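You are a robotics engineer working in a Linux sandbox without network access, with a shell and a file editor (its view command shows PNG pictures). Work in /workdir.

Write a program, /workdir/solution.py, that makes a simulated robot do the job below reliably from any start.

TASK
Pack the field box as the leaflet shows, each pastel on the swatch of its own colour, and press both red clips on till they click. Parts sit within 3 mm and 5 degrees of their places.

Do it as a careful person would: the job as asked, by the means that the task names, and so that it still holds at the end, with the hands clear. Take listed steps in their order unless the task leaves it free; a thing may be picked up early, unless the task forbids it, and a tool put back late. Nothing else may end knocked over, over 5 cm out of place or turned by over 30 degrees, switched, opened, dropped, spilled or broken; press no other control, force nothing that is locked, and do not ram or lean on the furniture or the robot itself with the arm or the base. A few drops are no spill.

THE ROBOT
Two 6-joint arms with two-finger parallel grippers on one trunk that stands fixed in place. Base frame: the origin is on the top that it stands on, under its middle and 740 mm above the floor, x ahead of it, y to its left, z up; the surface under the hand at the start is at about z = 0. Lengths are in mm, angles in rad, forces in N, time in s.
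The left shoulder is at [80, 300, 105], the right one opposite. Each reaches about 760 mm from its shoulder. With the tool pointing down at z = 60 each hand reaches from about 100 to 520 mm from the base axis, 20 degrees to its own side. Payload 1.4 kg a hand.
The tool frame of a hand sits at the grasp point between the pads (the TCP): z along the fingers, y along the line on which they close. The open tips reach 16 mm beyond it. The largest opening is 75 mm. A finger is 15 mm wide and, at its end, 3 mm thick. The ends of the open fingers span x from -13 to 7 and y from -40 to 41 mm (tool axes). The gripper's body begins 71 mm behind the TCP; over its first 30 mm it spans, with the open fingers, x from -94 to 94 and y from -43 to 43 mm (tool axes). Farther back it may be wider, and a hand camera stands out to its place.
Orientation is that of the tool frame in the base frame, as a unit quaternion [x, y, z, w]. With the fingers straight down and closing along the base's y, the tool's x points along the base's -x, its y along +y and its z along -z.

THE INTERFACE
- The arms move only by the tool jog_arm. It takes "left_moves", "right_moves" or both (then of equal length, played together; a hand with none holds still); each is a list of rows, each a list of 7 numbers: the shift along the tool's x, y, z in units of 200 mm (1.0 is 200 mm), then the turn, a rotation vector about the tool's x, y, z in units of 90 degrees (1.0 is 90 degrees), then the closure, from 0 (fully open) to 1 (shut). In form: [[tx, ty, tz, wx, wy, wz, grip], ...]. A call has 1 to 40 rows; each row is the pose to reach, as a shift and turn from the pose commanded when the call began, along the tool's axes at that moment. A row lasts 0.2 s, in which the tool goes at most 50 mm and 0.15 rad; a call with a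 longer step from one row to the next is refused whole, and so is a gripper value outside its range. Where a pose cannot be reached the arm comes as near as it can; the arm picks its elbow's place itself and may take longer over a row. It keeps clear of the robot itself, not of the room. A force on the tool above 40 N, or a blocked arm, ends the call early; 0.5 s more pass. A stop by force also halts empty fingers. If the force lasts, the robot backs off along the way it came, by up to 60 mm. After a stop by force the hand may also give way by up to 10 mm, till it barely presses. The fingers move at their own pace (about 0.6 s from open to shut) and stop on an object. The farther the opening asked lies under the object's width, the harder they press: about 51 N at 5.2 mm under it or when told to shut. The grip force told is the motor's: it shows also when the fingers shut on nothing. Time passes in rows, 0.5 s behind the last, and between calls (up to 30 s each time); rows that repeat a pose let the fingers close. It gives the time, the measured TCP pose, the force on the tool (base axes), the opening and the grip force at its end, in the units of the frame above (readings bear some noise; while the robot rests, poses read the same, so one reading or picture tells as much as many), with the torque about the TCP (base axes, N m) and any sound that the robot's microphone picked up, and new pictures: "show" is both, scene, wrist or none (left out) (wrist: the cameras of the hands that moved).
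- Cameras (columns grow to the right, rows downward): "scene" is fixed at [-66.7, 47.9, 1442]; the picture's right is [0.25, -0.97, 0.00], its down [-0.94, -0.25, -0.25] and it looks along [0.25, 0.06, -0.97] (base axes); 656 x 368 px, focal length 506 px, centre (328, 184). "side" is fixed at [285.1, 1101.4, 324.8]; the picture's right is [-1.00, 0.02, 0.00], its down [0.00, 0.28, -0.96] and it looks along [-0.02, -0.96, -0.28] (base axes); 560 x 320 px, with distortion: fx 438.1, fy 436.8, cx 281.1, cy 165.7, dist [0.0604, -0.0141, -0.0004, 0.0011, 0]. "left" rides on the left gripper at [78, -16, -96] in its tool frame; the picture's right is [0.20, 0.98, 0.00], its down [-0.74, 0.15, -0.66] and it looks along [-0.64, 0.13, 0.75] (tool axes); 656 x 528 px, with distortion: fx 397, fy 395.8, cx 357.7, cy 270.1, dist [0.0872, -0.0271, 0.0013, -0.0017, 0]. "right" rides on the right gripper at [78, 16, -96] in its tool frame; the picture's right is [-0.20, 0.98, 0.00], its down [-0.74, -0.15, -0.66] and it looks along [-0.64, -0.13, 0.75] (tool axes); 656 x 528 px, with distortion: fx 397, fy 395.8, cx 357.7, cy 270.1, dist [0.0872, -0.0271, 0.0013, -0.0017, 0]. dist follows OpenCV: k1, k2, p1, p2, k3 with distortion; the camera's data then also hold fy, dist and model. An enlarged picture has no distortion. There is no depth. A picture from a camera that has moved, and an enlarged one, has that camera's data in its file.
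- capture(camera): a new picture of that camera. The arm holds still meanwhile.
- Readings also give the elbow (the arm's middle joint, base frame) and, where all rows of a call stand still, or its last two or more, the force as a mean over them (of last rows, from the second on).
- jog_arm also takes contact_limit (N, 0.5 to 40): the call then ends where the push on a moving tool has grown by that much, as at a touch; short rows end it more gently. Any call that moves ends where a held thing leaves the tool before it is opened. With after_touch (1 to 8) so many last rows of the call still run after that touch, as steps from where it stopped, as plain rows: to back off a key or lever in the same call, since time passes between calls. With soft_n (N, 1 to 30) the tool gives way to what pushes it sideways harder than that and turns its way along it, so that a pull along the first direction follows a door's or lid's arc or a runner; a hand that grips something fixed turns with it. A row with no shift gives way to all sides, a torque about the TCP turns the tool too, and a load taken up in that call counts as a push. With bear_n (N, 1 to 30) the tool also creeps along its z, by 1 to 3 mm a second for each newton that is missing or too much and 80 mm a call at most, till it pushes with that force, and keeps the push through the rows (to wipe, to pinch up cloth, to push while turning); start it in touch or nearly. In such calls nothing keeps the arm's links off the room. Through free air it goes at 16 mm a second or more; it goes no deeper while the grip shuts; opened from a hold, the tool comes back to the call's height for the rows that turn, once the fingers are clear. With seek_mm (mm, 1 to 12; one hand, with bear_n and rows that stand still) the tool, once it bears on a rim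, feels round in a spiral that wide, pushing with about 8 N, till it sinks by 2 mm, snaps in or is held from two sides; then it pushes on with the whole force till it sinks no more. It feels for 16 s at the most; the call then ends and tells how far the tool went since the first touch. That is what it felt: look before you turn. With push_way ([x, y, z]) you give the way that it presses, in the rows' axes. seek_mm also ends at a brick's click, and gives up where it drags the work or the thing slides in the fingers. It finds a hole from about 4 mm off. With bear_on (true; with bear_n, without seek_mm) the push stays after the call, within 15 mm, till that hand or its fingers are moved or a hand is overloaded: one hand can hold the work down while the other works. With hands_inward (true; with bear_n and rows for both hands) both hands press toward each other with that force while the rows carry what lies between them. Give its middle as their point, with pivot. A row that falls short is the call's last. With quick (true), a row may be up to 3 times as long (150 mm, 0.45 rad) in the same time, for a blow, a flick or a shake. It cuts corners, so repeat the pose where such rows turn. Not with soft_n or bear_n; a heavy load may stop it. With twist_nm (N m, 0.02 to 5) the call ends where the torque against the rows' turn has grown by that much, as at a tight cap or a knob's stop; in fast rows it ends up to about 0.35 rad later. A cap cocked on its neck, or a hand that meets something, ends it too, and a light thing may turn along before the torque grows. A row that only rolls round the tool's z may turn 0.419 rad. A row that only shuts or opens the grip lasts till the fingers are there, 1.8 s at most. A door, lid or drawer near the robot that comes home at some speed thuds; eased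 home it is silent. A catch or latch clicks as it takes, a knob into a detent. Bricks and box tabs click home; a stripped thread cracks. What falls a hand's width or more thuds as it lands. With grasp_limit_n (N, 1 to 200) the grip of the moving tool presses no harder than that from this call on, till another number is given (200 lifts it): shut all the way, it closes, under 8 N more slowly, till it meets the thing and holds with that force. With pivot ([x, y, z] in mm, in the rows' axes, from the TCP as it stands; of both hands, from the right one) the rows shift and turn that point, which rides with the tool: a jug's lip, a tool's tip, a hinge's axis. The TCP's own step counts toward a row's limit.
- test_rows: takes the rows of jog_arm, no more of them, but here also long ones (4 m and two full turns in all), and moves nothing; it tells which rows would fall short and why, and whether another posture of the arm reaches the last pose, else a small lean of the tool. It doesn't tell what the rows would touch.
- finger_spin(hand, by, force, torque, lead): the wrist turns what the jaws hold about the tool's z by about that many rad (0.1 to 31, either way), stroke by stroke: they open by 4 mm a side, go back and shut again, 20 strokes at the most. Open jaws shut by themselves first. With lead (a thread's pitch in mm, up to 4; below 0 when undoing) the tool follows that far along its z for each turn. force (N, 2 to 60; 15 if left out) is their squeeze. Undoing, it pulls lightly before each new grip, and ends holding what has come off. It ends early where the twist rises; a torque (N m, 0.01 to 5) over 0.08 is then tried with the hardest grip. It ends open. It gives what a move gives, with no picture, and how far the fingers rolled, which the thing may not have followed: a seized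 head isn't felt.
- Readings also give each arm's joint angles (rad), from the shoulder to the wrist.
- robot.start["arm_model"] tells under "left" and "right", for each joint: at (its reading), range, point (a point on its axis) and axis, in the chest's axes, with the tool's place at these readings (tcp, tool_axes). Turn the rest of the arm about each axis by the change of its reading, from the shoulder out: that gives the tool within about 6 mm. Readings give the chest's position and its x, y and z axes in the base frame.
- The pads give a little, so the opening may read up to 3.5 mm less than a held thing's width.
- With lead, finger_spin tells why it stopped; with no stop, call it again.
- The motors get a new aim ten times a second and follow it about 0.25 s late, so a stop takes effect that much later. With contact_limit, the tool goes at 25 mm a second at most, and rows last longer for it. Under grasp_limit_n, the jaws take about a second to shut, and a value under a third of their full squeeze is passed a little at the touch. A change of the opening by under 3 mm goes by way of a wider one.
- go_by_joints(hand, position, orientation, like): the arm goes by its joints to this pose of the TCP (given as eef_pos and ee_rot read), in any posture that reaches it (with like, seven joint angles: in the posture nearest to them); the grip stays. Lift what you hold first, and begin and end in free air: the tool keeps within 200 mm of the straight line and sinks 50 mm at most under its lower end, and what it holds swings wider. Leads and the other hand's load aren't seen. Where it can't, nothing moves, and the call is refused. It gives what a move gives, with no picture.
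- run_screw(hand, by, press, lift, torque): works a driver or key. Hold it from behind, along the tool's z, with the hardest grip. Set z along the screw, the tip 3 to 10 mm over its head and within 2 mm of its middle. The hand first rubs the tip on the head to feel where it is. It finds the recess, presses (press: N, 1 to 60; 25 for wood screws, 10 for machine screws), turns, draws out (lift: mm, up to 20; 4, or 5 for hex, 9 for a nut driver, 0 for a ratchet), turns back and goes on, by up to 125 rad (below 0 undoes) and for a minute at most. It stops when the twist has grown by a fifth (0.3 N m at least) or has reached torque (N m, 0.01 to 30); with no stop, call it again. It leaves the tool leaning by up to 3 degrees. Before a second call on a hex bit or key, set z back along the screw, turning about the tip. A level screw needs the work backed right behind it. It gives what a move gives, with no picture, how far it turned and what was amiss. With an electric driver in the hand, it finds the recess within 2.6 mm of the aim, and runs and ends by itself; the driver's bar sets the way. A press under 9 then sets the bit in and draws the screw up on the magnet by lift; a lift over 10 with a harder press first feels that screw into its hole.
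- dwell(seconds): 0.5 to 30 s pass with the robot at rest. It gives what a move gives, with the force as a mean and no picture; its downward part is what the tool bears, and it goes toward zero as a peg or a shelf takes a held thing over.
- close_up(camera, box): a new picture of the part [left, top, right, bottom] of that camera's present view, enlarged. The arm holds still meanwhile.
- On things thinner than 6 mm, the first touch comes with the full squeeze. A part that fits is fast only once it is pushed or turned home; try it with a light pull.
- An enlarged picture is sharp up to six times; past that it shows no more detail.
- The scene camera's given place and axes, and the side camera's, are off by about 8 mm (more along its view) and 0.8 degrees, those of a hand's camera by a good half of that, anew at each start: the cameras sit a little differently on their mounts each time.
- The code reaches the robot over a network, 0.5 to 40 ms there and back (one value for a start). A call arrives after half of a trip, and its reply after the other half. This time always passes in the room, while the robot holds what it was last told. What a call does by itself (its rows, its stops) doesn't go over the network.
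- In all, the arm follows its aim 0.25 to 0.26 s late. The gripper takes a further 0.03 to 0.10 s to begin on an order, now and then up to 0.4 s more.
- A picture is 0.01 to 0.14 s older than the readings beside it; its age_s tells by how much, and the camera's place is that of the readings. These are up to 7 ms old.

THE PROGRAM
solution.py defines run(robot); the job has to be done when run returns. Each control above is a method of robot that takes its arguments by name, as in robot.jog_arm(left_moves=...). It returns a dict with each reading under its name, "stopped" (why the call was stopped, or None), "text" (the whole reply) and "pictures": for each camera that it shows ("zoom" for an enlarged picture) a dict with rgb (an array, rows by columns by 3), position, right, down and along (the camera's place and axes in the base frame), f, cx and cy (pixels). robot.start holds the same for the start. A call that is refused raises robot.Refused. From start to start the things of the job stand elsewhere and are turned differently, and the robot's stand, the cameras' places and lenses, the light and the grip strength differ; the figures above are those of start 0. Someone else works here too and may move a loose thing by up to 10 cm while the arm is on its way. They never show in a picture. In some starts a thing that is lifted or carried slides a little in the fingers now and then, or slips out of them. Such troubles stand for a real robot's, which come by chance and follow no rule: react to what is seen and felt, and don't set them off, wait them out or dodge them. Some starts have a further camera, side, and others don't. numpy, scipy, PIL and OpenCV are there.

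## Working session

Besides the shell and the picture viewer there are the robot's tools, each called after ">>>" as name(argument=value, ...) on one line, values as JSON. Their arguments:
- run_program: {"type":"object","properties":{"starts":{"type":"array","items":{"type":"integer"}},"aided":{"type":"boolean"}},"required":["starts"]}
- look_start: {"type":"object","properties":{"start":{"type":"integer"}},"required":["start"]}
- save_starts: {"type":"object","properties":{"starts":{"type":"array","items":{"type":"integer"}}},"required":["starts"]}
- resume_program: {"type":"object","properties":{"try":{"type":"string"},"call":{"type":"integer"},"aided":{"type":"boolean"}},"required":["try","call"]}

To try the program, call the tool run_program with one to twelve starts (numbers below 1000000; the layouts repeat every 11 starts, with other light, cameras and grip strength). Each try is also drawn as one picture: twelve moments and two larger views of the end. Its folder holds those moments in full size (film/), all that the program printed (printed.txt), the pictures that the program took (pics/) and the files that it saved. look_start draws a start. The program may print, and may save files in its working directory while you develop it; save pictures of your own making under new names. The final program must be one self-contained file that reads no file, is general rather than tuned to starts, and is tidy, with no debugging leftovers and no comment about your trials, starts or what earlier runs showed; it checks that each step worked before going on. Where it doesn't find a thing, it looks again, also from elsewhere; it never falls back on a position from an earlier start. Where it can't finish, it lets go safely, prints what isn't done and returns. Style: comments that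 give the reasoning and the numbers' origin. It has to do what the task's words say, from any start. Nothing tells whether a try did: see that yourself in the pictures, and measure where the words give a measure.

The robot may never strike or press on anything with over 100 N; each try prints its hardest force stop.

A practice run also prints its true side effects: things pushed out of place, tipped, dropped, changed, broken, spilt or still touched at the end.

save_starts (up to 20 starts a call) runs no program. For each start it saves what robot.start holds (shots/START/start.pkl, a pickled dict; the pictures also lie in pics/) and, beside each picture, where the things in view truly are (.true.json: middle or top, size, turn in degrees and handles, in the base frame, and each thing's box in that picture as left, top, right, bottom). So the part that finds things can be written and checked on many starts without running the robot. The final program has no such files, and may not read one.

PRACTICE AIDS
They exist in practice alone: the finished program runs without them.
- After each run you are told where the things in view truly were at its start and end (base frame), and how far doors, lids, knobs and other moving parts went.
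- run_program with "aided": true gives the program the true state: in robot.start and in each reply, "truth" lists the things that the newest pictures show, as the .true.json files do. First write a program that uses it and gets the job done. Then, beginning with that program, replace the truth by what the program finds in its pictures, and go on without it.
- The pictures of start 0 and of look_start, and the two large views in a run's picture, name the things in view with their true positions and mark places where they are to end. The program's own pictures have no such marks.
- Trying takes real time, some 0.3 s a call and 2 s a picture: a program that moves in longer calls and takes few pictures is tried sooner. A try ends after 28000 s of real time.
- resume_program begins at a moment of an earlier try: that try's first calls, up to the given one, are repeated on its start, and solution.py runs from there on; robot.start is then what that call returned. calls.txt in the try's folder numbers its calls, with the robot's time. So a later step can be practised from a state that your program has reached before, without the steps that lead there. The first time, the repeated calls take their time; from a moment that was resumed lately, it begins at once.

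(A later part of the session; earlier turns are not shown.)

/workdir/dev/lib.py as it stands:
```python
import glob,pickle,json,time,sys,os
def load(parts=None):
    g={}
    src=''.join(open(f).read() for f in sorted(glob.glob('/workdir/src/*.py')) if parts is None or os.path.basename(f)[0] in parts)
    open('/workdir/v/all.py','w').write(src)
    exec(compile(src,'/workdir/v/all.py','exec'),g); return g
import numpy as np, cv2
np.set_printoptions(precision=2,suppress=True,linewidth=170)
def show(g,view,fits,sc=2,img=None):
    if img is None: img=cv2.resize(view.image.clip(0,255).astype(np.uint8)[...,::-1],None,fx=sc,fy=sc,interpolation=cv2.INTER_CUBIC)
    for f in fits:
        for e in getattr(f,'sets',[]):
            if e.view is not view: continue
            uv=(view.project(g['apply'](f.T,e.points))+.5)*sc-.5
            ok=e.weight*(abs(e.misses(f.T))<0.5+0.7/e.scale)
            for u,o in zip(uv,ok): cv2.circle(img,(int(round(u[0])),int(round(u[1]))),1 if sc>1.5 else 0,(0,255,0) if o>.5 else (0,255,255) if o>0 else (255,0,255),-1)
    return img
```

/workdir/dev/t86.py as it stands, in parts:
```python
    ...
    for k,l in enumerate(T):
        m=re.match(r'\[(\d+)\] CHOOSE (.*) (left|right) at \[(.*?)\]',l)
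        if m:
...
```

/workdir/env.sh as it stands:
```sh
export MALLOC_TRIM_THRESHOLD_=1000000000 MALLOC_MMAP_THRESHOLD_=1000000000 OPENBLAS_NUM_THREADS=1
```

View /workdir/runs/038_start111/film.png

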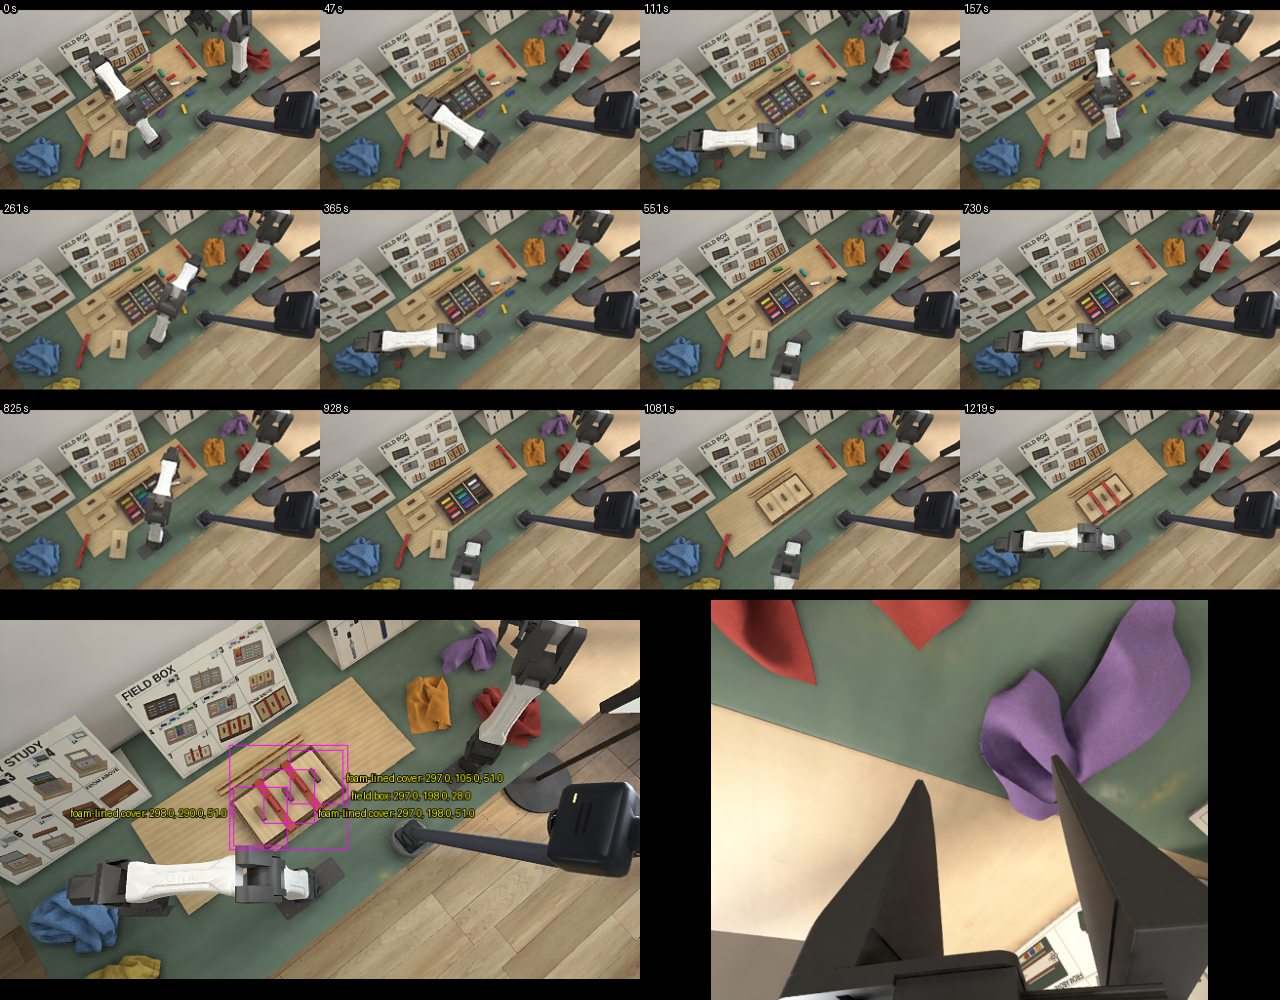

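```bash
cd /workdir/dev && . ../env.sh && ./tr.sh 038_start111 248 300 170; cat ../src/e_arm.py
```

```text
[249] CHOOSE brown pastel right at [576 -76 0.] side 0 slant 10 cost 9.1 open 36 room 21.8
[251] r approach n29 at [559 -73 91.] err (-1.0 1.4 -1.4 | 0.4 -0.1 0.2) F [2 0 1.] w36.2 t699
[251]   fit sight sup 0.99 n75 d (-2.7 -2.6 -2.7 | 0.0 1.3 0.1)
[252] r close_in n11 at [559 -76 40.] err (1.0 -0.5 3.5 | 0.2 -0.5 0.1) F [-5 -2 -1.] w36.2 t702
[252]   fit sight sup 0.89 n75 d (-0.8 0.3 -1.4 | -0.6 0.3 0.1)
[253] r close_in n11 at [556 -75 19.] err (-1.3 0.4 -0.7 | -0.1 -0.0 0.1) F [-1 -1 -0.] w36.2 t705
[255] r grip 15 at [557 -76 20.] w16.1 f14
[257] r insert n30 at [282 90 99.] err (-1.0 2.9 5.1 | 1.3 -0.1 0.1) F [-1 0 1.] w15.9 t717
[257]   fit fit_within sup 0.60 n21 d (4.1 0.1 5.8 | -0.1 0.8 -0.2)
[257]   fit fit_within sup 0.59 n26 d (1.2 -0.1 9.4 | -0.1 -0.2 -0.1)
[257]   fit see_box sup 0.78 n980 d (1.1 -0.0 -1.6 | -0.1 0.5 -0.2)
[257]   fit see_box sup 0.77 n980 d (1.1 -0.0 2.5 | -0.2 0.5 -0.2)
[257]   fit see_box sup 0.77 n980 d (1.1 -0.0 -1.5 | -0.2 0.5 -0.2)
[257]   fit see_box sup 0.77 n981 d (1.1 -0.0 -5.5 | -0.2 0.5 -0.2)
[258] r lower n12 at [284 110 49.] err (0.9 29.2 0.9 | 5.6 -0.7 1.1) F [0 5 1.] w16.1 t721
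[259] SETBACK the right arm fell short of its aim
[261] r grip None at [285 113 45.] w16.1 f15
[268] PACK brown pastel
[270] r insert n34 at [287 77 83.] err (2.9 -3.1 -5.1 | -1.7 0.5 -0.5) F [-0 -0 1.] w16.1 t742
[270]   fit fit_within sup 0.11 n28 d (-3.2 0.3 -4.8 | -0.3 1.4 -0.6)
[270]   fit fit_within sup 0.44 n19 d (9.0 -0.0 14.0 | -0.0 4.1 0.1)
[270] SETBACK the brown pastel is not in the fingers as it should be
[272] r grip None at [287 77 83.] w16.1 f14
[281] r set_down n32 at [219 -24 87.] err (-1.2 -0.3 -0.3 | -0.6 0.1 0.0) F [-0 0 -0.] w16.1 t763
[281]   fit fit_within sup 0.36 n31 d (-2.9 -0.2 -4.3 | -0.2 1.6 -0.0)
[281]   fit fit_within sup 0.43 n19 d (9.5 0.1 12.0 | -0.0 6.3 0.1)
[282] r set_down n8 at [220 -23 26.] err (-0.0 0.6 4.5 | 0.5 -0.1 -0.0) F [ 0 -1 1.] w16.1 t765
[284] r grip None at [220 -24 25.] w25.0 f0
[285] r rise n4 at [220 -25 83.] err (-0.1 -1.0 -2.9 | -0.2 0.3 -0.0) F [-0 -1 -1.] w25.0 t768
[295] survey box [303 190.1   7.4] -91.4 missing []
[295] PACK brown pastel
[296] CHOOSE brown pastel left at [210 -55 6.] side 0 slant 0 cost 3.4 open 31 room 4.3
[298] l approach n47 at [202 -69 86.] err (0.8 -0.2 -0.0 | -0.1 -0.2 0.0) F [ 1 -0 0.] w31.5 t813
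[298]   fit sight sup 0.97 n75 d (-0.1 -1.4 4.1 | -1.6 -0.9 0.1)
[299] l close_in n10 at [200 -68 50.] err (-1.0 0.0 0.4 | -0.1 0.2 0.2) F [-1 3 -0.] w31.5 t815
[299]   fit sight sup 0.97 n75 d (-0.2 -0.8 1.3 | 0.1 0.0 0.1)
[300] l close_in n11 at [200 -67 35.] err (0.1 0.2 -0.1 | -0.2 -0.0 0.2) F [-0 -1 0.] w31.5 t818
# ---------------------------------------------------------------- the arms
# Joints are counted alike for both arms: swing about the base's z, three pitch joints, the
# wrist's sideways tilt and its roll. The lengths and ranges are those of the robot's arm_model.

UPPER, FORE, WRIST, HAND = 264, (245, 0, 60), 74, (-44, 0, -166.3)
LOWEST = np.array([-2.55, -1.5, 0.07, -1.5, -1.5, -2.03])
HIGHEST = np.array([2.55, 2.02, 3.02, 1.515, 1.5, 2.03])
FOLDED = [-0.57, 2.02, 1.45, 0]     # the middle joints for a hand midway between shoulder and trunk
# What the robot keeps its hands away from, as test_rows tells: the trunk's column and foot,
# and each shoulder with its plate.
COLUMN = np.array([block(31, 31, (0, 700), FOAM)])
ROBOT = np.array([*COLUMN, block(77, 77, (0, 39), FOAM)]
                 + [block((60 - x, 60 + x), (s * (300 - y), s * (300 + y)), (0, z), FOAM)
                    for x, y, z in ((72, 56, 160), (44, 135, 62)) for s in (-1, 1)])


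def forward(base, q):
    """The tool's pose at these joint angles."""
    T = pose(base, rot([0, 0, q[0]])) @ pose((20, 0, 0), rot([0, q[1], 0]))
    T = T @ pose((0, 0, UPPER), rot([0, q[2] - np.pi / 2, 0])) @ pose(FORE, rot([0, q[3] - np.pi / 2, 0]))
    return T @ pose((0, 0, -WRIST), rot([q[4], 0, 0]) @ rot([0, 0, q[5]])) @ pose(HAND) @ DOWN


def inverse(base, T):
    """The joint angles for a tool pose, elbow up and whatever their ranges; None if too far."""
    wrist = T @ DOWN @ pose(-np.array(HAND))
    x, y, z = wrist[:3, 3] - base
    swing = np.arctan2(y, x)
    M = rot([0, 0, -swing]) @ wrist[:3, :3]
    pitch = np.arctan2(M[0, 2], M[2, 2])
    out, up = np.hypot(x, y) - 20 + WRIST * np.sin(pitch), z + WRIST * np.cos(pitch)
    fore, span = np.linalg.norm(FORE), np.hypot(out, up)
    bend = (UPPER ** 2 + fore ** 2 - span ** 2) / (2 * UPPER * fore)
    if abs(bend) > 0.92:        # a straighter elbow gains 10 mm of reach and loses the aim
        return None
    shoulder = np.arctan2(out, up) - np.arccos((UPPER ** 2 + span ** 2 - fore ** 2) / (2 * UPPER * span))
    elbow = np.pi - np.arccos(bend) + np.arctan2(FORE[2], FORE[0])
    return np.array([swing, shoulder, elbow, pitch - shoulder - elbow + np.pi,
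                     np.arcsin(np.clip(-M[1, 2], -1, 1)), np.arctan2(M[1, 0], M[1, 1])])


def between(A, B, step):
    """Poses on the straight way from A to B, B included, at most `step` mm or 0.1 rad apart."""
    d = gap(A, B)
    count = int(max(np.linalg.norm(d[:3]) / step, np.linalg.norm(d[3:]) / 0.1)) + 1
    return [A @ nudge(d * k / count) for k in range(1, count + 1)]


def finger_edges(view, T, opening):
    """The outline of both fingers, for the tool at T."""
    eye = apply(inv(T), view.T[:3, 3])
    points, along, outward = [], [], []
    for side in (-1, 1):
        outline, middle = finger(FINGER, side, opening), finger((-3, 3, -8), side, opening)
        for a, b in [*zip(outline[:2], outline[1:3]), *zip(outline[4:], outline[5:])]:
            count = int(np.linalg.norm(b - a) / 1.5)
            for p in np.linspace(a, b, count + 2)[1:-1]:
                normal = unit(np.cross(b - a, eye - p))
                points.append(p)
                along.append(unit(b - a))
                outward.append(normal * np.sign(normal @ (p - middle)))
    inner = np.tile(np.array(FINGER_GREY, float), (len(points), 1))
    return Edges(view, T, np.array(points), np.array(along), np.array(outward), inner, inner * np.nan)


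class Arm:
    """One arm with its hand and camera. Poses given and returned are true ones, as far as the
    calibration knows: the true joint angles are the readings plus `offsets`."""

    # Friction stops each joint about this much short of its aim. Aims that swing to both sides
    # by a little more leave it on the mark instead. The signs keep the swing mostly level.
    FRICTION = np.array([0.004, 0.008, -0.008, 0.005, 0.004, 0.005])

    def __init__(self, robot, name):
        self.robot, self.name = robot, name
        self.side = 1 if name == 'left' else -1
        self.base = np.array([60, 300 * self.side, 105.0])
        self.offsets, self.gain = np.zeros(6), np.ones(3)
        self.clicked = False            # whether the clip that it last took has snapped and stayed on
        self.clicks = 0                 # all snaps heard while it moved, less the pops
        self.take(robot.start)
        self.aim = self.read.copy()     # the readings last asked for
        self.sag = np.zeros(6)          # what has to be added to an aim for the arm to get there
        self.sent = None                # the angles last commanded, while they are known
        self.balks = 0                  # how often in a row the robot has balked at its own body
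        self.closure = 0.0
        self.cruise = 100               # how high the hand and its load keep while getting about
        self.part, self.width = None, 0         # what it holds, and how wide that is
        self.taken, self.held = None, None      # its pose in the tool when taken, and at present
        self.box = None                 # where the box is by this arm's own measure
        self.mount = inv(forward(self.base, self.read)) @ camera_pose(robot.start['pictures'][name])

    def take(self, reply):
        q = reply[self.name + '_joint angles']
        self.read = np.array([-self.side * q[0], q[1], q[3], q[4],
                              self.side * (q[5] - np.pi / 2), self.side * q[6]])
        self.opening = reply[self.name + '_grip_width']
        self.reply = reply
        snaps, pops = (str(reply.get('heard')).count(sound) for sound in ('snap', 'pop'))
        self.clicked = (self.clicked or snaps > 0) and not pops     # a clip pops as it comes loose
        self.clicks += snaps - pops

    def tool(self, read=None):
        return forward(self.base, (self.read if read is None else read) + self.offsets)

    def body(self, q, opening):
        """Points on the hand, and on the wrist's motor, which stands out and does not roll."""
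        return np.vstack([apply(self.tool(q), hand_points(opening)),
                          apply(self.tool(np.r_[q[:5], 0]), grid([-145, -110], [-35, 0, 35], [-110, -175]))])

    def view(self):
        """The picture that came with the last reply."""
        view = View.of(self.reply['pictures'][self.name], self.tool() @ self.mount, self.gain)
        view.hide(self.tool(), hand_solids(self.opening))
        return view

    def joints(self, T, slack=0.0):
        """The readings that put the tool at T, or None where it cannot go."""
        q = inverse(self.base, T)
        if q is None:
            return None
        q -= self.offsets
        slack = slack * np.array([1, 1, 1, 0.3, 1, 1])
        return q if (q > LOWEST + slack).all() and (q < HIGHEST - slack).all() else None

    def near(self, T):
        """The readings for T, with the fingers leaning outward as far as need be: the last pitch
        joint ends its range when a hand that points down is high or far out."""
        axis = unit(np.cross(T[:3, 3] - self.base, [0, 0, 1]))
        for angle in np.radians(np.arange(0, 60, 0.5)):
            q = inverse(self.base, pose(T[:3, 3], rot(axis * angle) @ T[:3, :3]))
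            if q is not None and q[3] - self.offsets[3] < HIGHEST[3]:
                return (q - self.offsets).clip(LOWEST, HIGHEST)
        raise Setback(f'the {self.name} arm does not reach that far')

    def lifted(self, q):
        """These readings, raised till the hand and its load are at cruising height."""
        points = hand_points(40)
        if self.part:
            points = np.vstack([points, *apply(self.held, corners(self.part.blocks))])
        T = self.tool(q)
        for _ in range(4):
            low = self.cruise - apply(self.tool(q), points)[:, 2].min()
            if low > 2:
                T = pose((0, 0, low)) @ T
                q = self.near(T)
        return q

    def short_steps(self, a, b):
        step = gap(forward(self.base, a), forward(self.base, b))
        if np.linalg.norm(step[:3]) < 47 and np.linalg.norm(step[3:]) < 0.14:
            return [b]
        return self.short_steps(a, (a + b) / 2) + self.short_steps((a + b) / 2, b)

    def rows(self, aims):
        start, rows, last = forward(self.base, self.sent), [], np.zeros(3)
        for q in aims:
            shift, spin = np.split(gap(start, forward(self.base, q)), 2)
            # Past half a turn the rotation vector must go on growing, not flip over.
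            last = min(spin, spin - 2 * np.pi * unit(spin), key=lambda r: np.linalg.norm(r - last))
            rows.append([*map(float, shift / 200), *map(float, last * 2 / np.pi), float(self.closure)])
        return {self.name + '_moves': rows}

    def sync(self):
        """Rows count from the pose last commanded, which is not told at the start or after a
        stop. So command one outright: the present one."""
        self.aim, self.sent = self.read.copy(), (self.read + self.sag).clip(LOWEST, HIGHEST)
        T = forward(self.base, self.sent)
        try:
            self.take(self.robot.go_by_joints(hand=self.name, position=T[:3, 3].tolist(),
                                              orientation=Rotation.from_matrix(T[:3, :3]).as_quat().tolist()))
        except self.robot.Refused:
            pass        # the command then lies within some mm of it, which settling takes up

    def send(self, aims, **options):
        self.take(self.robot.jog_arm(**self.rows(aims), **options))
        stopped, balked = self.reply['stopped'], 'out of reach' in self.reply['text']
        if stopped or balked:
            self.balks += balked
            self.sync()
            raise Setback(f'the {self.name} arm was stopped: {stopped or "out of reach"}')
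        self.sent = aims[-1]
        if self.part and not self.holding():
            raise Setback(f'the {self.part.name} has left the fingers')

    def holding(self):
        """Whether the part is between the fingers; the pads give by up to 3.5 mm."""
        return self.opening > self.width - 4.5

    def drive(self, path, look=False):
        """Go through these readings."""
        aims = [self.sent]
        for q in path:
            aims += self.short_steps(aims[-1], (q + self.sag).clip(LOWEST - 0.01, HIGHEST + 0.01))
        for k in range(1, len(aims), 26):       # a call's turn stays under half a turn
            self.send(aims[k:k + 26], show='wrist' if look and k + 26 >= len(aims) else 'none')
        self.aim = path[-1]

    def lag(self):
        """How far the tool is off its aim. Once settled, that is 4 mm at most if nothing holds it."""
        return (self.tool() - self.tool(self.aim))[:3, 3]

    def go(self, path, settle=False, look=False):
        """Drive through free air. To settle, as for a picture, is to end in the middle of the
        joints' play; what is then missing from the aim is sag."""
        goal, settle = path[-1], settle or look
        if settle:
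            path = path + [goal + self.FRICTION * k for k in (1.5, -1.4, 1.2, -1, 0.7, -0.4, 0)]
        self.drive(path + [goal], look)
        if np.linalg.norm(self.lag()) > 25:
            self.sync()
            raise Setback(f'the {self.name} arm fell short of its aim')
        if settle:
            self.sag = (self.sag + 0.8 * (goal - self.read)).clip(-0.03, 0.03)

    def line(self, T, step=25, start=None):
        return [self.near(P) for P in between(self.tool(self.aim if start is None else start), T, step)]

    def way_out(self, q):
        """From these readings up to cruising height, then back to where a swing meets neither
        the leaflets (beyond 400 mm) nor the trunk (more than 50 degrees inward)."""
        T, top = self.tool(q), self.tool(self.lifted(q))
        path = [q] + self.line(pose(top[:3, 3], T[:3, :3]), start=q)
        back = (self.base - T[:3, 3]) * [1, 1, 0]
        back *= max(1 - 400 / np.linalg.norm(back), 0)
        path += self.line(pose(back) @ top, 40, start=path[-1]) if back.any() else []
        q, safe = path[-1], -0.87 * self.side
        if q[0] * self.side < -0.87:
            # The robot's own check lets the wrist brush the column, so pass that folded up.
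            rooms = [block_gap(self.body(np.r_[swing, q[1:]], 75), np.eye(4), COLUMN)
                     for swing in np.linspace(q[0], safe, 12)]
            if min(rooms) < min(rooms[0] - 3, 15):
                path.append(np.r_[q[0], FOLDED, q[5]])
            path.append(np.r_[safe, path[-1][1:]])
        return path

    def way_to(self, goal):
        """A path of readings that stays at cruising height between its ends."""
        shift = self.tool(goal)[:3, 3] - self.tool(self.aim)[:3, 3]
        if np.linalg.norm(shift[:2]) < 25 and abs(goal - self.aim)[[0, 4, 5]].max() < 0.3:
            return self.line(self.tool(goal))
        out, down = self.way_out(self.aim), self.way_out(goal)[::-1]
        count = int((abs(down[0] - out[-1]) / [0.09, 0.09, 0.09, 0.09, 0.12, 0.12]).max()) + 1
        return out[1:] + [self.lifted(q) for q in np.linspace(out[-1], down[0], count + 1)[1:-1]] + down

    def agrees(self, path, ends=()):
        """Ask the robot whether it gets through these readings without meeting itself."""
        path = path[::-(len(path) // 34 + 1)][::-1] + list(ends)        # 40 rows at the most
        rows = self.rows([(q + self.sag).clip(LOWEST, HIGHEST) for q in path])
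        return 'fall short' not in self.robot.test_rows(**rows)['text']

    def reaches(self, T, margin):
        """Whether it gets to T, and so many mm beside it."""
        beside = [self.near(pose(margin * shift) @ T) for shift in np.vstack([np.eye(3), -np.eye(3)])]
        return self.agrees(self.way_to(self.lifted(self.near(T))), beside)

    def edge_away(self):
        """After the robot has balked, take the least level step that clears the way out; a
        longer one each time it balks again. Toward the own shoulder is away from the trunk."""
        T = self.tool(self.aim)
        inward = unit((self.base - T[:3, 3]) * [1, 1, 0])
        steps = grid([8, 16, 32][min(self.balks // 2, 2):], [0, 45, -45, 90, -90, 135, -135, 180])
        for length, angle in [(0, 0)] * (self.balks == 1) + list(steps):
            q = self.near(pose(length * turn(z=angle)[:3, :3] @ inward) @ T)
            if self.agrees(self.way_out(q)):
                return self.go([q])

    def travel(self, goal, **options):
        self.go(self.way_to(goal), **options)
        self.balks = 0

    def rest(self, swing=0.95):
        """Swing outward by this angle, clear of the other arm and of the scene camera's view."""
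        goal = self.lifted(np.array([swing * self.side, 0.25, 1.35, 1.45, 0, 0]))
        if abs(goal - self.aim)[:3].max() > 0.2:
            self.travel(goal)

    def rise(self):
        """Go straight up to cruising height."""
        self.go(self.line(pose(self.tool(self.lifted(self.aim))[:3, 3], self.tool(self.aim)[:3, :3])))

    def open_to(self, width):
        self.closure = max(1 - width / 75, 0)

    def grip(self, force=None):
        """Work the fingers alone: shut them with this force, or else bring them to `closure`.
        Only a row that leaves the tool where it is waits for them."""
        options = {}
        if force:
            self.closure, options = 1.0, {'grasp_limit_n': force}
        for count in range(4):
            before = self.opening
            self.send([self.sent], **options)
            if count and abs(self.opening - before) < 1:
                break

    def fit_mount(self, pictures):
        """Find where the camera sits on the hand, from the fingers' outline in pictures taken
        with the hand open. The mount is off mostly along the view, so start at three depths."""
        views = [View.of(p, np.eye(4)) for p in pictures]
        guess, doubt = inv(self.mount), spread(5, 4, 5, 0.5, 0.5, 0.5)

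        def edges(view, T):
            return finger_edges(view, T, 75)
        fits = [Fit([v], edges, pose((0, 0, depth)) @ guess, doubt, reach=6)
                for v in views[:2] for depth in (-10, 0, 10)]
        fit = Fit(views, edges, guess, doubt, start=max(fits, key=lambda f: f.support).T, reach=1.5)
        if fit.support > 0.5:
            self.mount = inv(fit.T)
        return fit.support > 0.5
```

```bash
cd /workdir/dev && . ../env.sh && cat rr.py | head -40; python3 rr.py 038_start111:252,257,258,270,281; grep -n "^\[25[5-9]\]" ../runs/038_start111/trace.txt; sed -n 255,262p ../runs/038_start111/calls.txt | cut -c1-400
```

```text
"""overlays across runs with logged results: rr.py run:n,n run:n ... [scale] ; crop to the top 430 rows"""
from rf import *
g=load('abcde'); sc=1.; ims=[]; args=sys.argv[1:]
if ':' not in args[-1]: sc=float(args.pop())
for a in args:
    r,ns=a.split(':'); d,L=loadrun(r)
    for n in map(int,ns.split(',')):
        img=None
        for l in L:
            if l[0]=='fit' and l[1]==n:
                v,f=refit(g,d,l[3]); img=show(g,v,[f],sc,img)
        if img is None: img=cv2.resize(cv2.imread([f for k,f in FILES[d].items() if k.startswith(f'{n:03d}_')][0]),None,fx=sc,fy=sc)
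        img=img[:int(400*sc),int(80*sc):int(570*sc)].copy(); cv2.putText(img,r[-2:]+':'+str(n),(5,20),0,.7,(255,255,255),2); ims.append(img)
cv2.imwrite('/workdir/v/r.png',tile(ims,max(1,int(2000/ims[0].shape[1]))))
443:[255] r grip 15 at [557. -76.  20.] w16.1 f14
444:[257] r insert<pack n30 at [282.  90.  99.] err (-1.0 2.9 5.1 | 1.3 -0.1 0.1) F [-1.  0.  1.] w15.9 t717
445:[257]   fit fit_within<see_load sup 0.60 n21 d (4.1 0.1 5.8 | -0.1 0.8 -0.2) t0.0
446:[257]   fit fit_within<see_load sup 0.59 n26 d (1.2 -0.1 9.4 | -0.1 -0.2 -0.1) t0.0
447:[257]   fit see_box<see_both sup 0.78 n980 d (1.1 -0.0 -1.6 | -0.1 0.5 -0.2) t0.3
448:[257]   fit see_box<see_both sup 0.77 n980 d (1.1 -0.0 2.5 | -0.2 0.5 -0.2) t0.3
449:[257]   fit see_box<see_both sup 0.77 n980 d (1.1 -0.0 -1.5 | -0.2 0.5 -0.2) t0.3
450:[257]   fit see_box<see_both sup 0.77 n981 d (1.1 -0.0 -5.5 | -0.2 0.5 -0.2) t0.2
451:[258] r lower<insert n12 at [284. 110.  49.] err (0.9 29.2 0.9 | 5.6 -0.7 1.1) F [0. 5. 1.] w16.1 t721
452:[259] SETBACK the right arm fell short of its aim
255 707.7 s jog_arm
256 713.6 s jog_arm
257 717.1 s jog_arm
258 721.1 s jog_arm
259 721.9 s go_by_joints
260 722.6 s jog_arm
261 723.3 s jog_arm
262 729.2 s jog_arm
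```

View /workdir/v/r.png

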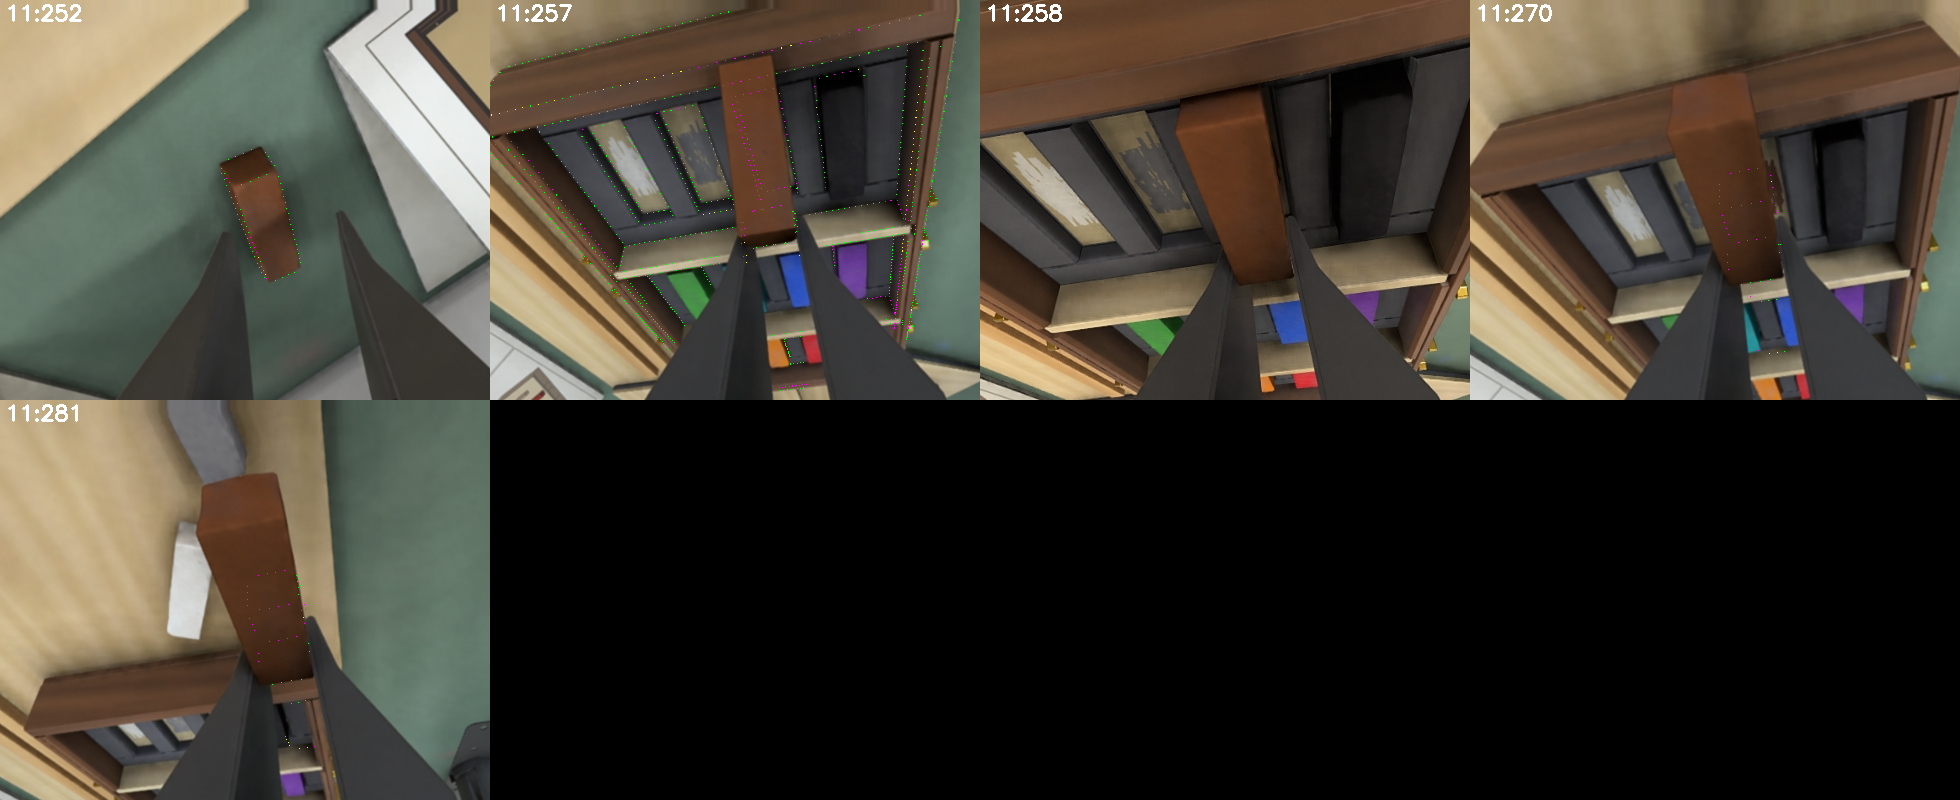

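```bash
cd /workdir/runs && grep -H "SETBACK" 03[3-8]_*/trace.txt | sed -E 's/.*SETBACK //; s/stopped in row [0-9]+ \((left|right) hand\)//; s/(left|right)/X/; s/(pink|red|orange|yellow|purple|blue|teal|green|black|brown|grey|white) pastel/pastel/' | cut -c1-80 | sort | uniq -c | sort -rn; grep -H "SETBACK.*\(fell short\|caught\|as it should\)" 0[23]*_*/trace.txt | cut -c1-130; cat ../dev/rf.py; sed -n 1,200p ../dev/hook.py
```

```text
     21 the pastel is not where it was
     20 the X arm was stopped: : the held thing left the tool; the commanded pose is now
      3 the fingers missed the pastel
      3 the X arm was stopped: out of reach
      2 the X hand does not see the box or its own fingers
      1 the pastel is not in the fingers as it should be
      1 the fingers missed the divider 2
      1 the fingers missed the clip 2
      1 the box was moved meanwhile
      1 the box is not where it was
      1 the X arm fell short of its aim
026_start43/trace.txt:[259] SETBACK the right arm fell short of its aim
026_start43/trace.txt:[271] SETBACK the right arm fell short of its aim
038_start111/trace.txt:[259] SETBACK the right arm fell short of its aim
038_start111/trace.txt:[270] SETBACK the brown pastel is not in the fingers as it should be
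"""replay fits: rf.py RUN out.png call[,call..] [scale]"""
from lib import *
def loadrun(run):
    d=glob.glob(f'/workdir/runs/{run}*')[0] if not os.path.isdir(run) else run
    L=pickle.load(open(d+'/log.pkl','rb')); names=[p['_file'] for l in L if l[0]=='call' for k,p in sorted(l[4].get('pictures',{}).items())]
    files=sorted(glob.glob(d+'/pics/*.png'),key=lambda f:(int(os.path.basename(f).split('_')[0]),f))
    if len(names)!=len(files): print('pics mismatch',len(names),len(files))
    FILES[d]=dict(zip(names,files)); return d,L
FILES={}
def pic(d,meta):
    p=dict(meta); p['rgb']=cv2.imread(FILES[d][meta['_file']])[...,::-1].copy(); return p
def mkview(g,d,a):
    v=g['View'].of(pic(d,a['meta']),a['T'],a['gain']); v.solids=list(a['solids']); return v
def six(d): return '(%.1f %.1f %.1f | %.1f %.1f %.1f)'%(*d[:3],*np.degrees(d[3:]))
def refit(g,d,a,**o):
    v=mkview(g,d,a); return v,g['fit_blocks']([v],a['blocks'],a['guess'],a['doubt'],a['others'],**{**a['o'],**o})
def tile(ims,cols):
    h=max(i.shape[0] for i in ims); w=max(i.shape[1] for i in ims)
    out=np.zeros((h*((len(ims)-1)//cols+1),w*min(cols,len(ims)),3),np.uint8)
    for k,i in enumerate(ims): out[k//cols*h:k//cols*h+i.shape[0],k%cols*w:k%cols*w+i.shape[1]]=i
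    return out
if __name__=='__main__':
    g=load('abcde'); d,L=loadrun(sys.argv[1]); sc=float(sys.argv[3]) if len(sys.argv)>3 else 1; ims=[]
    for n in map(int,sys.argv[2].split(',')):
        img=None
        for l in L:
            if l[0]=='fit' and l[1]==n:
                v,f=refit(g,d,l[3]); print(n,l[2],'%.2f was %.2f'%(f.support,l[3]['support']),six(g['gap'](l[3]['guess'],f.T)))
                img=show(g,v,[f],sc,img)
        if img is None: img=cv2.resize(cv2.imread([f for k,f in FILES[d].items() if k.startswith(f'{n:03d}_')][0]),None,fx=sc,fy=sc)
        img=img[:int(430*sc)].copy(); cv2.putText(img,str(n),(5,20),0,.7,(255,255,255),2); ims.append(img)
    cv2.imwrite('/workdir/v/r.png',tile(ims,max(1,int(2000/ims[0].shape[1]))))
def scene_views(g,d,L,n,fix=np.eye(4)):
    """views of the last scene capture at or before call n"""
    C=[l for l in L if l[0]=='call' and l[1]<=n]; k=max(i for i,l in enumerate(C) if l[2]=='capture'); V=[]
    for l in C[k:]:
        if l[2] not in('capture','close_up'): break
        p=pic(d,list(l[4]['pictures'].values())[0]); V.append(g['View'].of(p,V[0].T if V else fix@g['camera_pose'](p)))
    return V


# ================= DEV HOOK
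import pickle as _pk, time as _tm, traceback as _tb, sys as _sys
np.set_printoptions(precision=2,suppress=True,linewidth=200)
_LOG=[]; _N=[0]; _T0=_tm.time(); _TXT=open('trace.txt','w')
def _p(*a): print(f'[{_N[0]}]',*a,file=_TXT,flush=True)
def _who(n=2):
    f=_sys._getframe(n); o=[]
    while f and len(o)<3:
        if f.f_code.co_name[0] not in '_<' and f.f_code.co_name not in('go','drive','travel','fit_blocks'): o.append(f.f_code.co_name)
        f=f.f_back
    return '<'.join(o[:2])
def _six(d): return '(%.1f %.1f %.1f | %.1f %.1f %.1f)'%(*d[:3],*np.degrees(d[3:]))
class _Rec:
    def __init__(s,robot):
        s._r=robot; s.start=robot.start; s.Refused=robot.Refused; s._note('start',{},robot.start)
    def _note(s,name,kw,r):
        for k,p in r.get('pictures',{}).items(): p['_file']=f'{_N[0]:03d}_{k}'
        _LOG.append(('call',_N[0],name,kw,{k:({c:{a:b for a,b in p.items() if a!='rgb'} for c,p in v.items()} if k=='pictures' else v) for k,v in r.items()}))
    def __getattr__(s,name):
        f=getattr(s._r,name)
        def call(**kw):
            _N[0]+=1; r=f(**kw); s._note(name,kw,r); ('heard' in r and r['heard']!='snap') and _p('SOUND',r['heard']); return r
        return call
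_of=View.of.__func__
def _vof(cls,picture,T=None,gain=1.0):
    v=_of(cls,picture,T,gain); v._meta={a:b for a,b in picture.items() if a!='rgb'}; return v
View.of=classmethod(_vof)
_fb=fit_blocks
def fit_blocks(views,blocks,guess,doubt,others=None,**o):
    t=_tm.process_time(); f=_fb(views,blocks,guess,doubt,others,**o); v=views[0]
    if hasattr(v,'_meta'):
        _LOG.append(('fit',_N[0],_who(),dict(meta=v._meta,T=v.T,gain=v.gain,solids=list(v.solids),blocks=blocks,guess=guess,doubt=doubt,others=others,o=o,out=f.T,support=f.support)))
        _p('  fit',_who(),'sup %.2f n%d'%(f.support,f.count),'d',_six(gap(guess,f.T)),'t%.1f'%(_tm.process_time()-t))
    return f
_dr=Arm.drive
def _drive(s,path,look=False):
    try: _dr(s,path,look)
    finally:
        T=s.tool(); G=s.tool(path[-1]); R=s.reply
        snd=['HEARD '+str(R['heard'])] if 'heard' in R else []
        _p(s.name[0],_who(),'n%d'%len(path),'at',T[:3,3].round(),'err',_six(np.r_[T[:3,3]-G[:3,3],rotvec(T[:3,:3]@G[:3,:3].T)]),'F',np.round(R[s.name+'_contact_force']),'w%.1f'%s.opening,'t%.0f'%R['time_s'],*snd)
Arm.drive=_drive
_gr=Arm.grip
def _grip(s,force=None):
    _gr(s,force); _p(s.name[0],'grip',force,'at',s.tool()[:3,3].round(),'w%.1f'%s.opening,'f%.0f'%s.reply[s.name+'_gripper_force'])
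Arm.grip=_grip
_re=Arm.reaches
_ea=Arm.edge_away
def _edge(s): _p('EDGE',s.name,s.balks); _ea(s)
Arm.edge_away=_edge
def _reach(s,T,m):
    r=_re(s,T,m); r or _p('  REFUSED',s.name[0],T[:3,3].round(),str(_LOG[-1][4]['text'])[:110]); return r
Arm.reaches=_reach
_ap=apparent
def apparent(view,part,T,seat):
    a=_ap(view,part,T,seat); _p('SEATED',part.name,round(a,1)); return a
_lo=Job.lower
def _lower(s,arm,seat):
    r=_lo(s,arm,seat); _p('LOWER' if r else 'MISSED',arm.part.name,'%.1f %.1f'%stray(arm.part,arm.tool()@arm.held,arm.box@seat)); return r
Job.lower=_lower
_hu=Job.hunt
def _hunt(s,part):
    _p('HUNT',part.name); _hu(s,part); _p('HUNT found',part.T[:3,3].round(),np.degrees(rotvec(part.T[:3,:3])).round())
Job.hunt=_hunt
_si=Setback.__init__
def _sinit(s,*a): _si(s,*a); _p('SETBACK',*a)
Setback.__init__=_sinit
_so=Survey.solve_offsets
def _solve(s,sights,guess,doubt):
    _so(s,sights,guess,doubt); _p('offsets',*[np.degrees(a.offsets).round(1) for a in s.arms],'box',s.box[:3,3].round(1),np.degrees(rotvec(s.box[:3,:3])).round(1))
    if len(sights)>=8 and doubt[2]<1:
        for arm,q,seen in sights: _p('    res',arm.name[0],q.round(2),_six(gap(s.box,arm.tool(q)@arm.mount@seen)))
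Survey.solve_offsets=_solve
_sv=Survey.survey
def _survey(s,*a,**k):
    _sv(s,*a,**k); _LOG.append(('survey',_N[0],dict(fix=s.fix,box=s.box,parts=[(p.name,p.T,p.packed) for p in s.parts]))); P=s.plan; img=P.raw[...,::-1].copy(); img[P.clutter==0]//=2; img[P.leaflets>0]//=np.array([1,2,2],np.uint8)
    for T,b in s.things():
        cv2.polylines(img,[cv2.convexHull(P.project(apply(T,corners(b))).reshape(-1,2).astype(np.int32))],True,(0,255,255),1)
    cv2.imwrite('plan_%03d.jpg'%_N[0],np.rot90(img).copy())
    _p('survey box',s.box[:3,3].round(1),round(heading(s.box),1),'missing',[p.name for p in s.parts if p.T is None and not p.packed])
Survey.survey=_survey
_ch=Job.choose
def _choose(s,part):
    a,g=_ch(s,part); _p('CHOOSE',part.name,a.name,'at',part.T[:3,3].round(),'side',g.side,'slant %.0f'%(180-slant(g.held)),'cost %.1f'%g.cost,'open %.0f'%g.opening,'room %.1f'%s.room(apply(part.T@g.reach,hand_points(g.opening)),part)); return a,g
Job.choose=_choose
def _state(j):
    r=lambda a:np.round(a,6).tolist()
    return dict(fix=r(j.fix),box=r(j.box),racks=[r(T) for T in j.racks],parts=[(p.name,r(p.seat),p.packed) for p in j.parts],arms=[(r(a.offsets),r(a.mount),r(a.gain),r(a.aim),a.closure) for a in j.arms])
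_pack=Job.pack
def _pk2(s,part):
    _LOG.append(('state',_N[0],_state(s))); _p('PACK',part.name); return _pack(s,part)
Job.pack=_pk2
def _resume(S):
    ai=Arm.__init__
    def init(s,robot,name):
        class R: start=dict(robot.start,pictures={name:dict(position=[0,0,0],right=[1,0,0],down=[0,1,0],along=[0,0,1])})
        ai(s,R,name); s.robot=robot
    Arm.__init__=init
    def prepare(j):
        j.fix,j.box,j.racks=np.array(S['fix']),np.array(S['box']),[np.array(T) for T in S.get('racks',[])]
        by={p.name:p for p in j.parts}; j.parts=[by[n] for n,_,_ in S['parts']]
        for p,(n,seat,packed) in zip(j.parts,S['parts']):
            p.packed=packed
            if p.kind=='pastel': p.seat=np.array(seat)
        for a,(o,m,g,aim,c) in zip(j.arms,S['arms']):
            a.offsets,a.mount,a.gain,a.closure=np.array(o),np.array(m),np.array(g),min(c,.9); a.sync()
        j.survey()
    Job.prepare=prepare
_run=run
def run(robot):
    try: _run(_Rec(robot))
    except BaseException: _p(_tb.format_exc()); print(_tb.format_exc()[-600:])
    finally:
        _pk.dump(_LOG,open('log.pkl','wb')); print('calls',_N[0],'real %.0f cpu %.0f'%(_tm.time()-_T0,_tm.process_time()))
```

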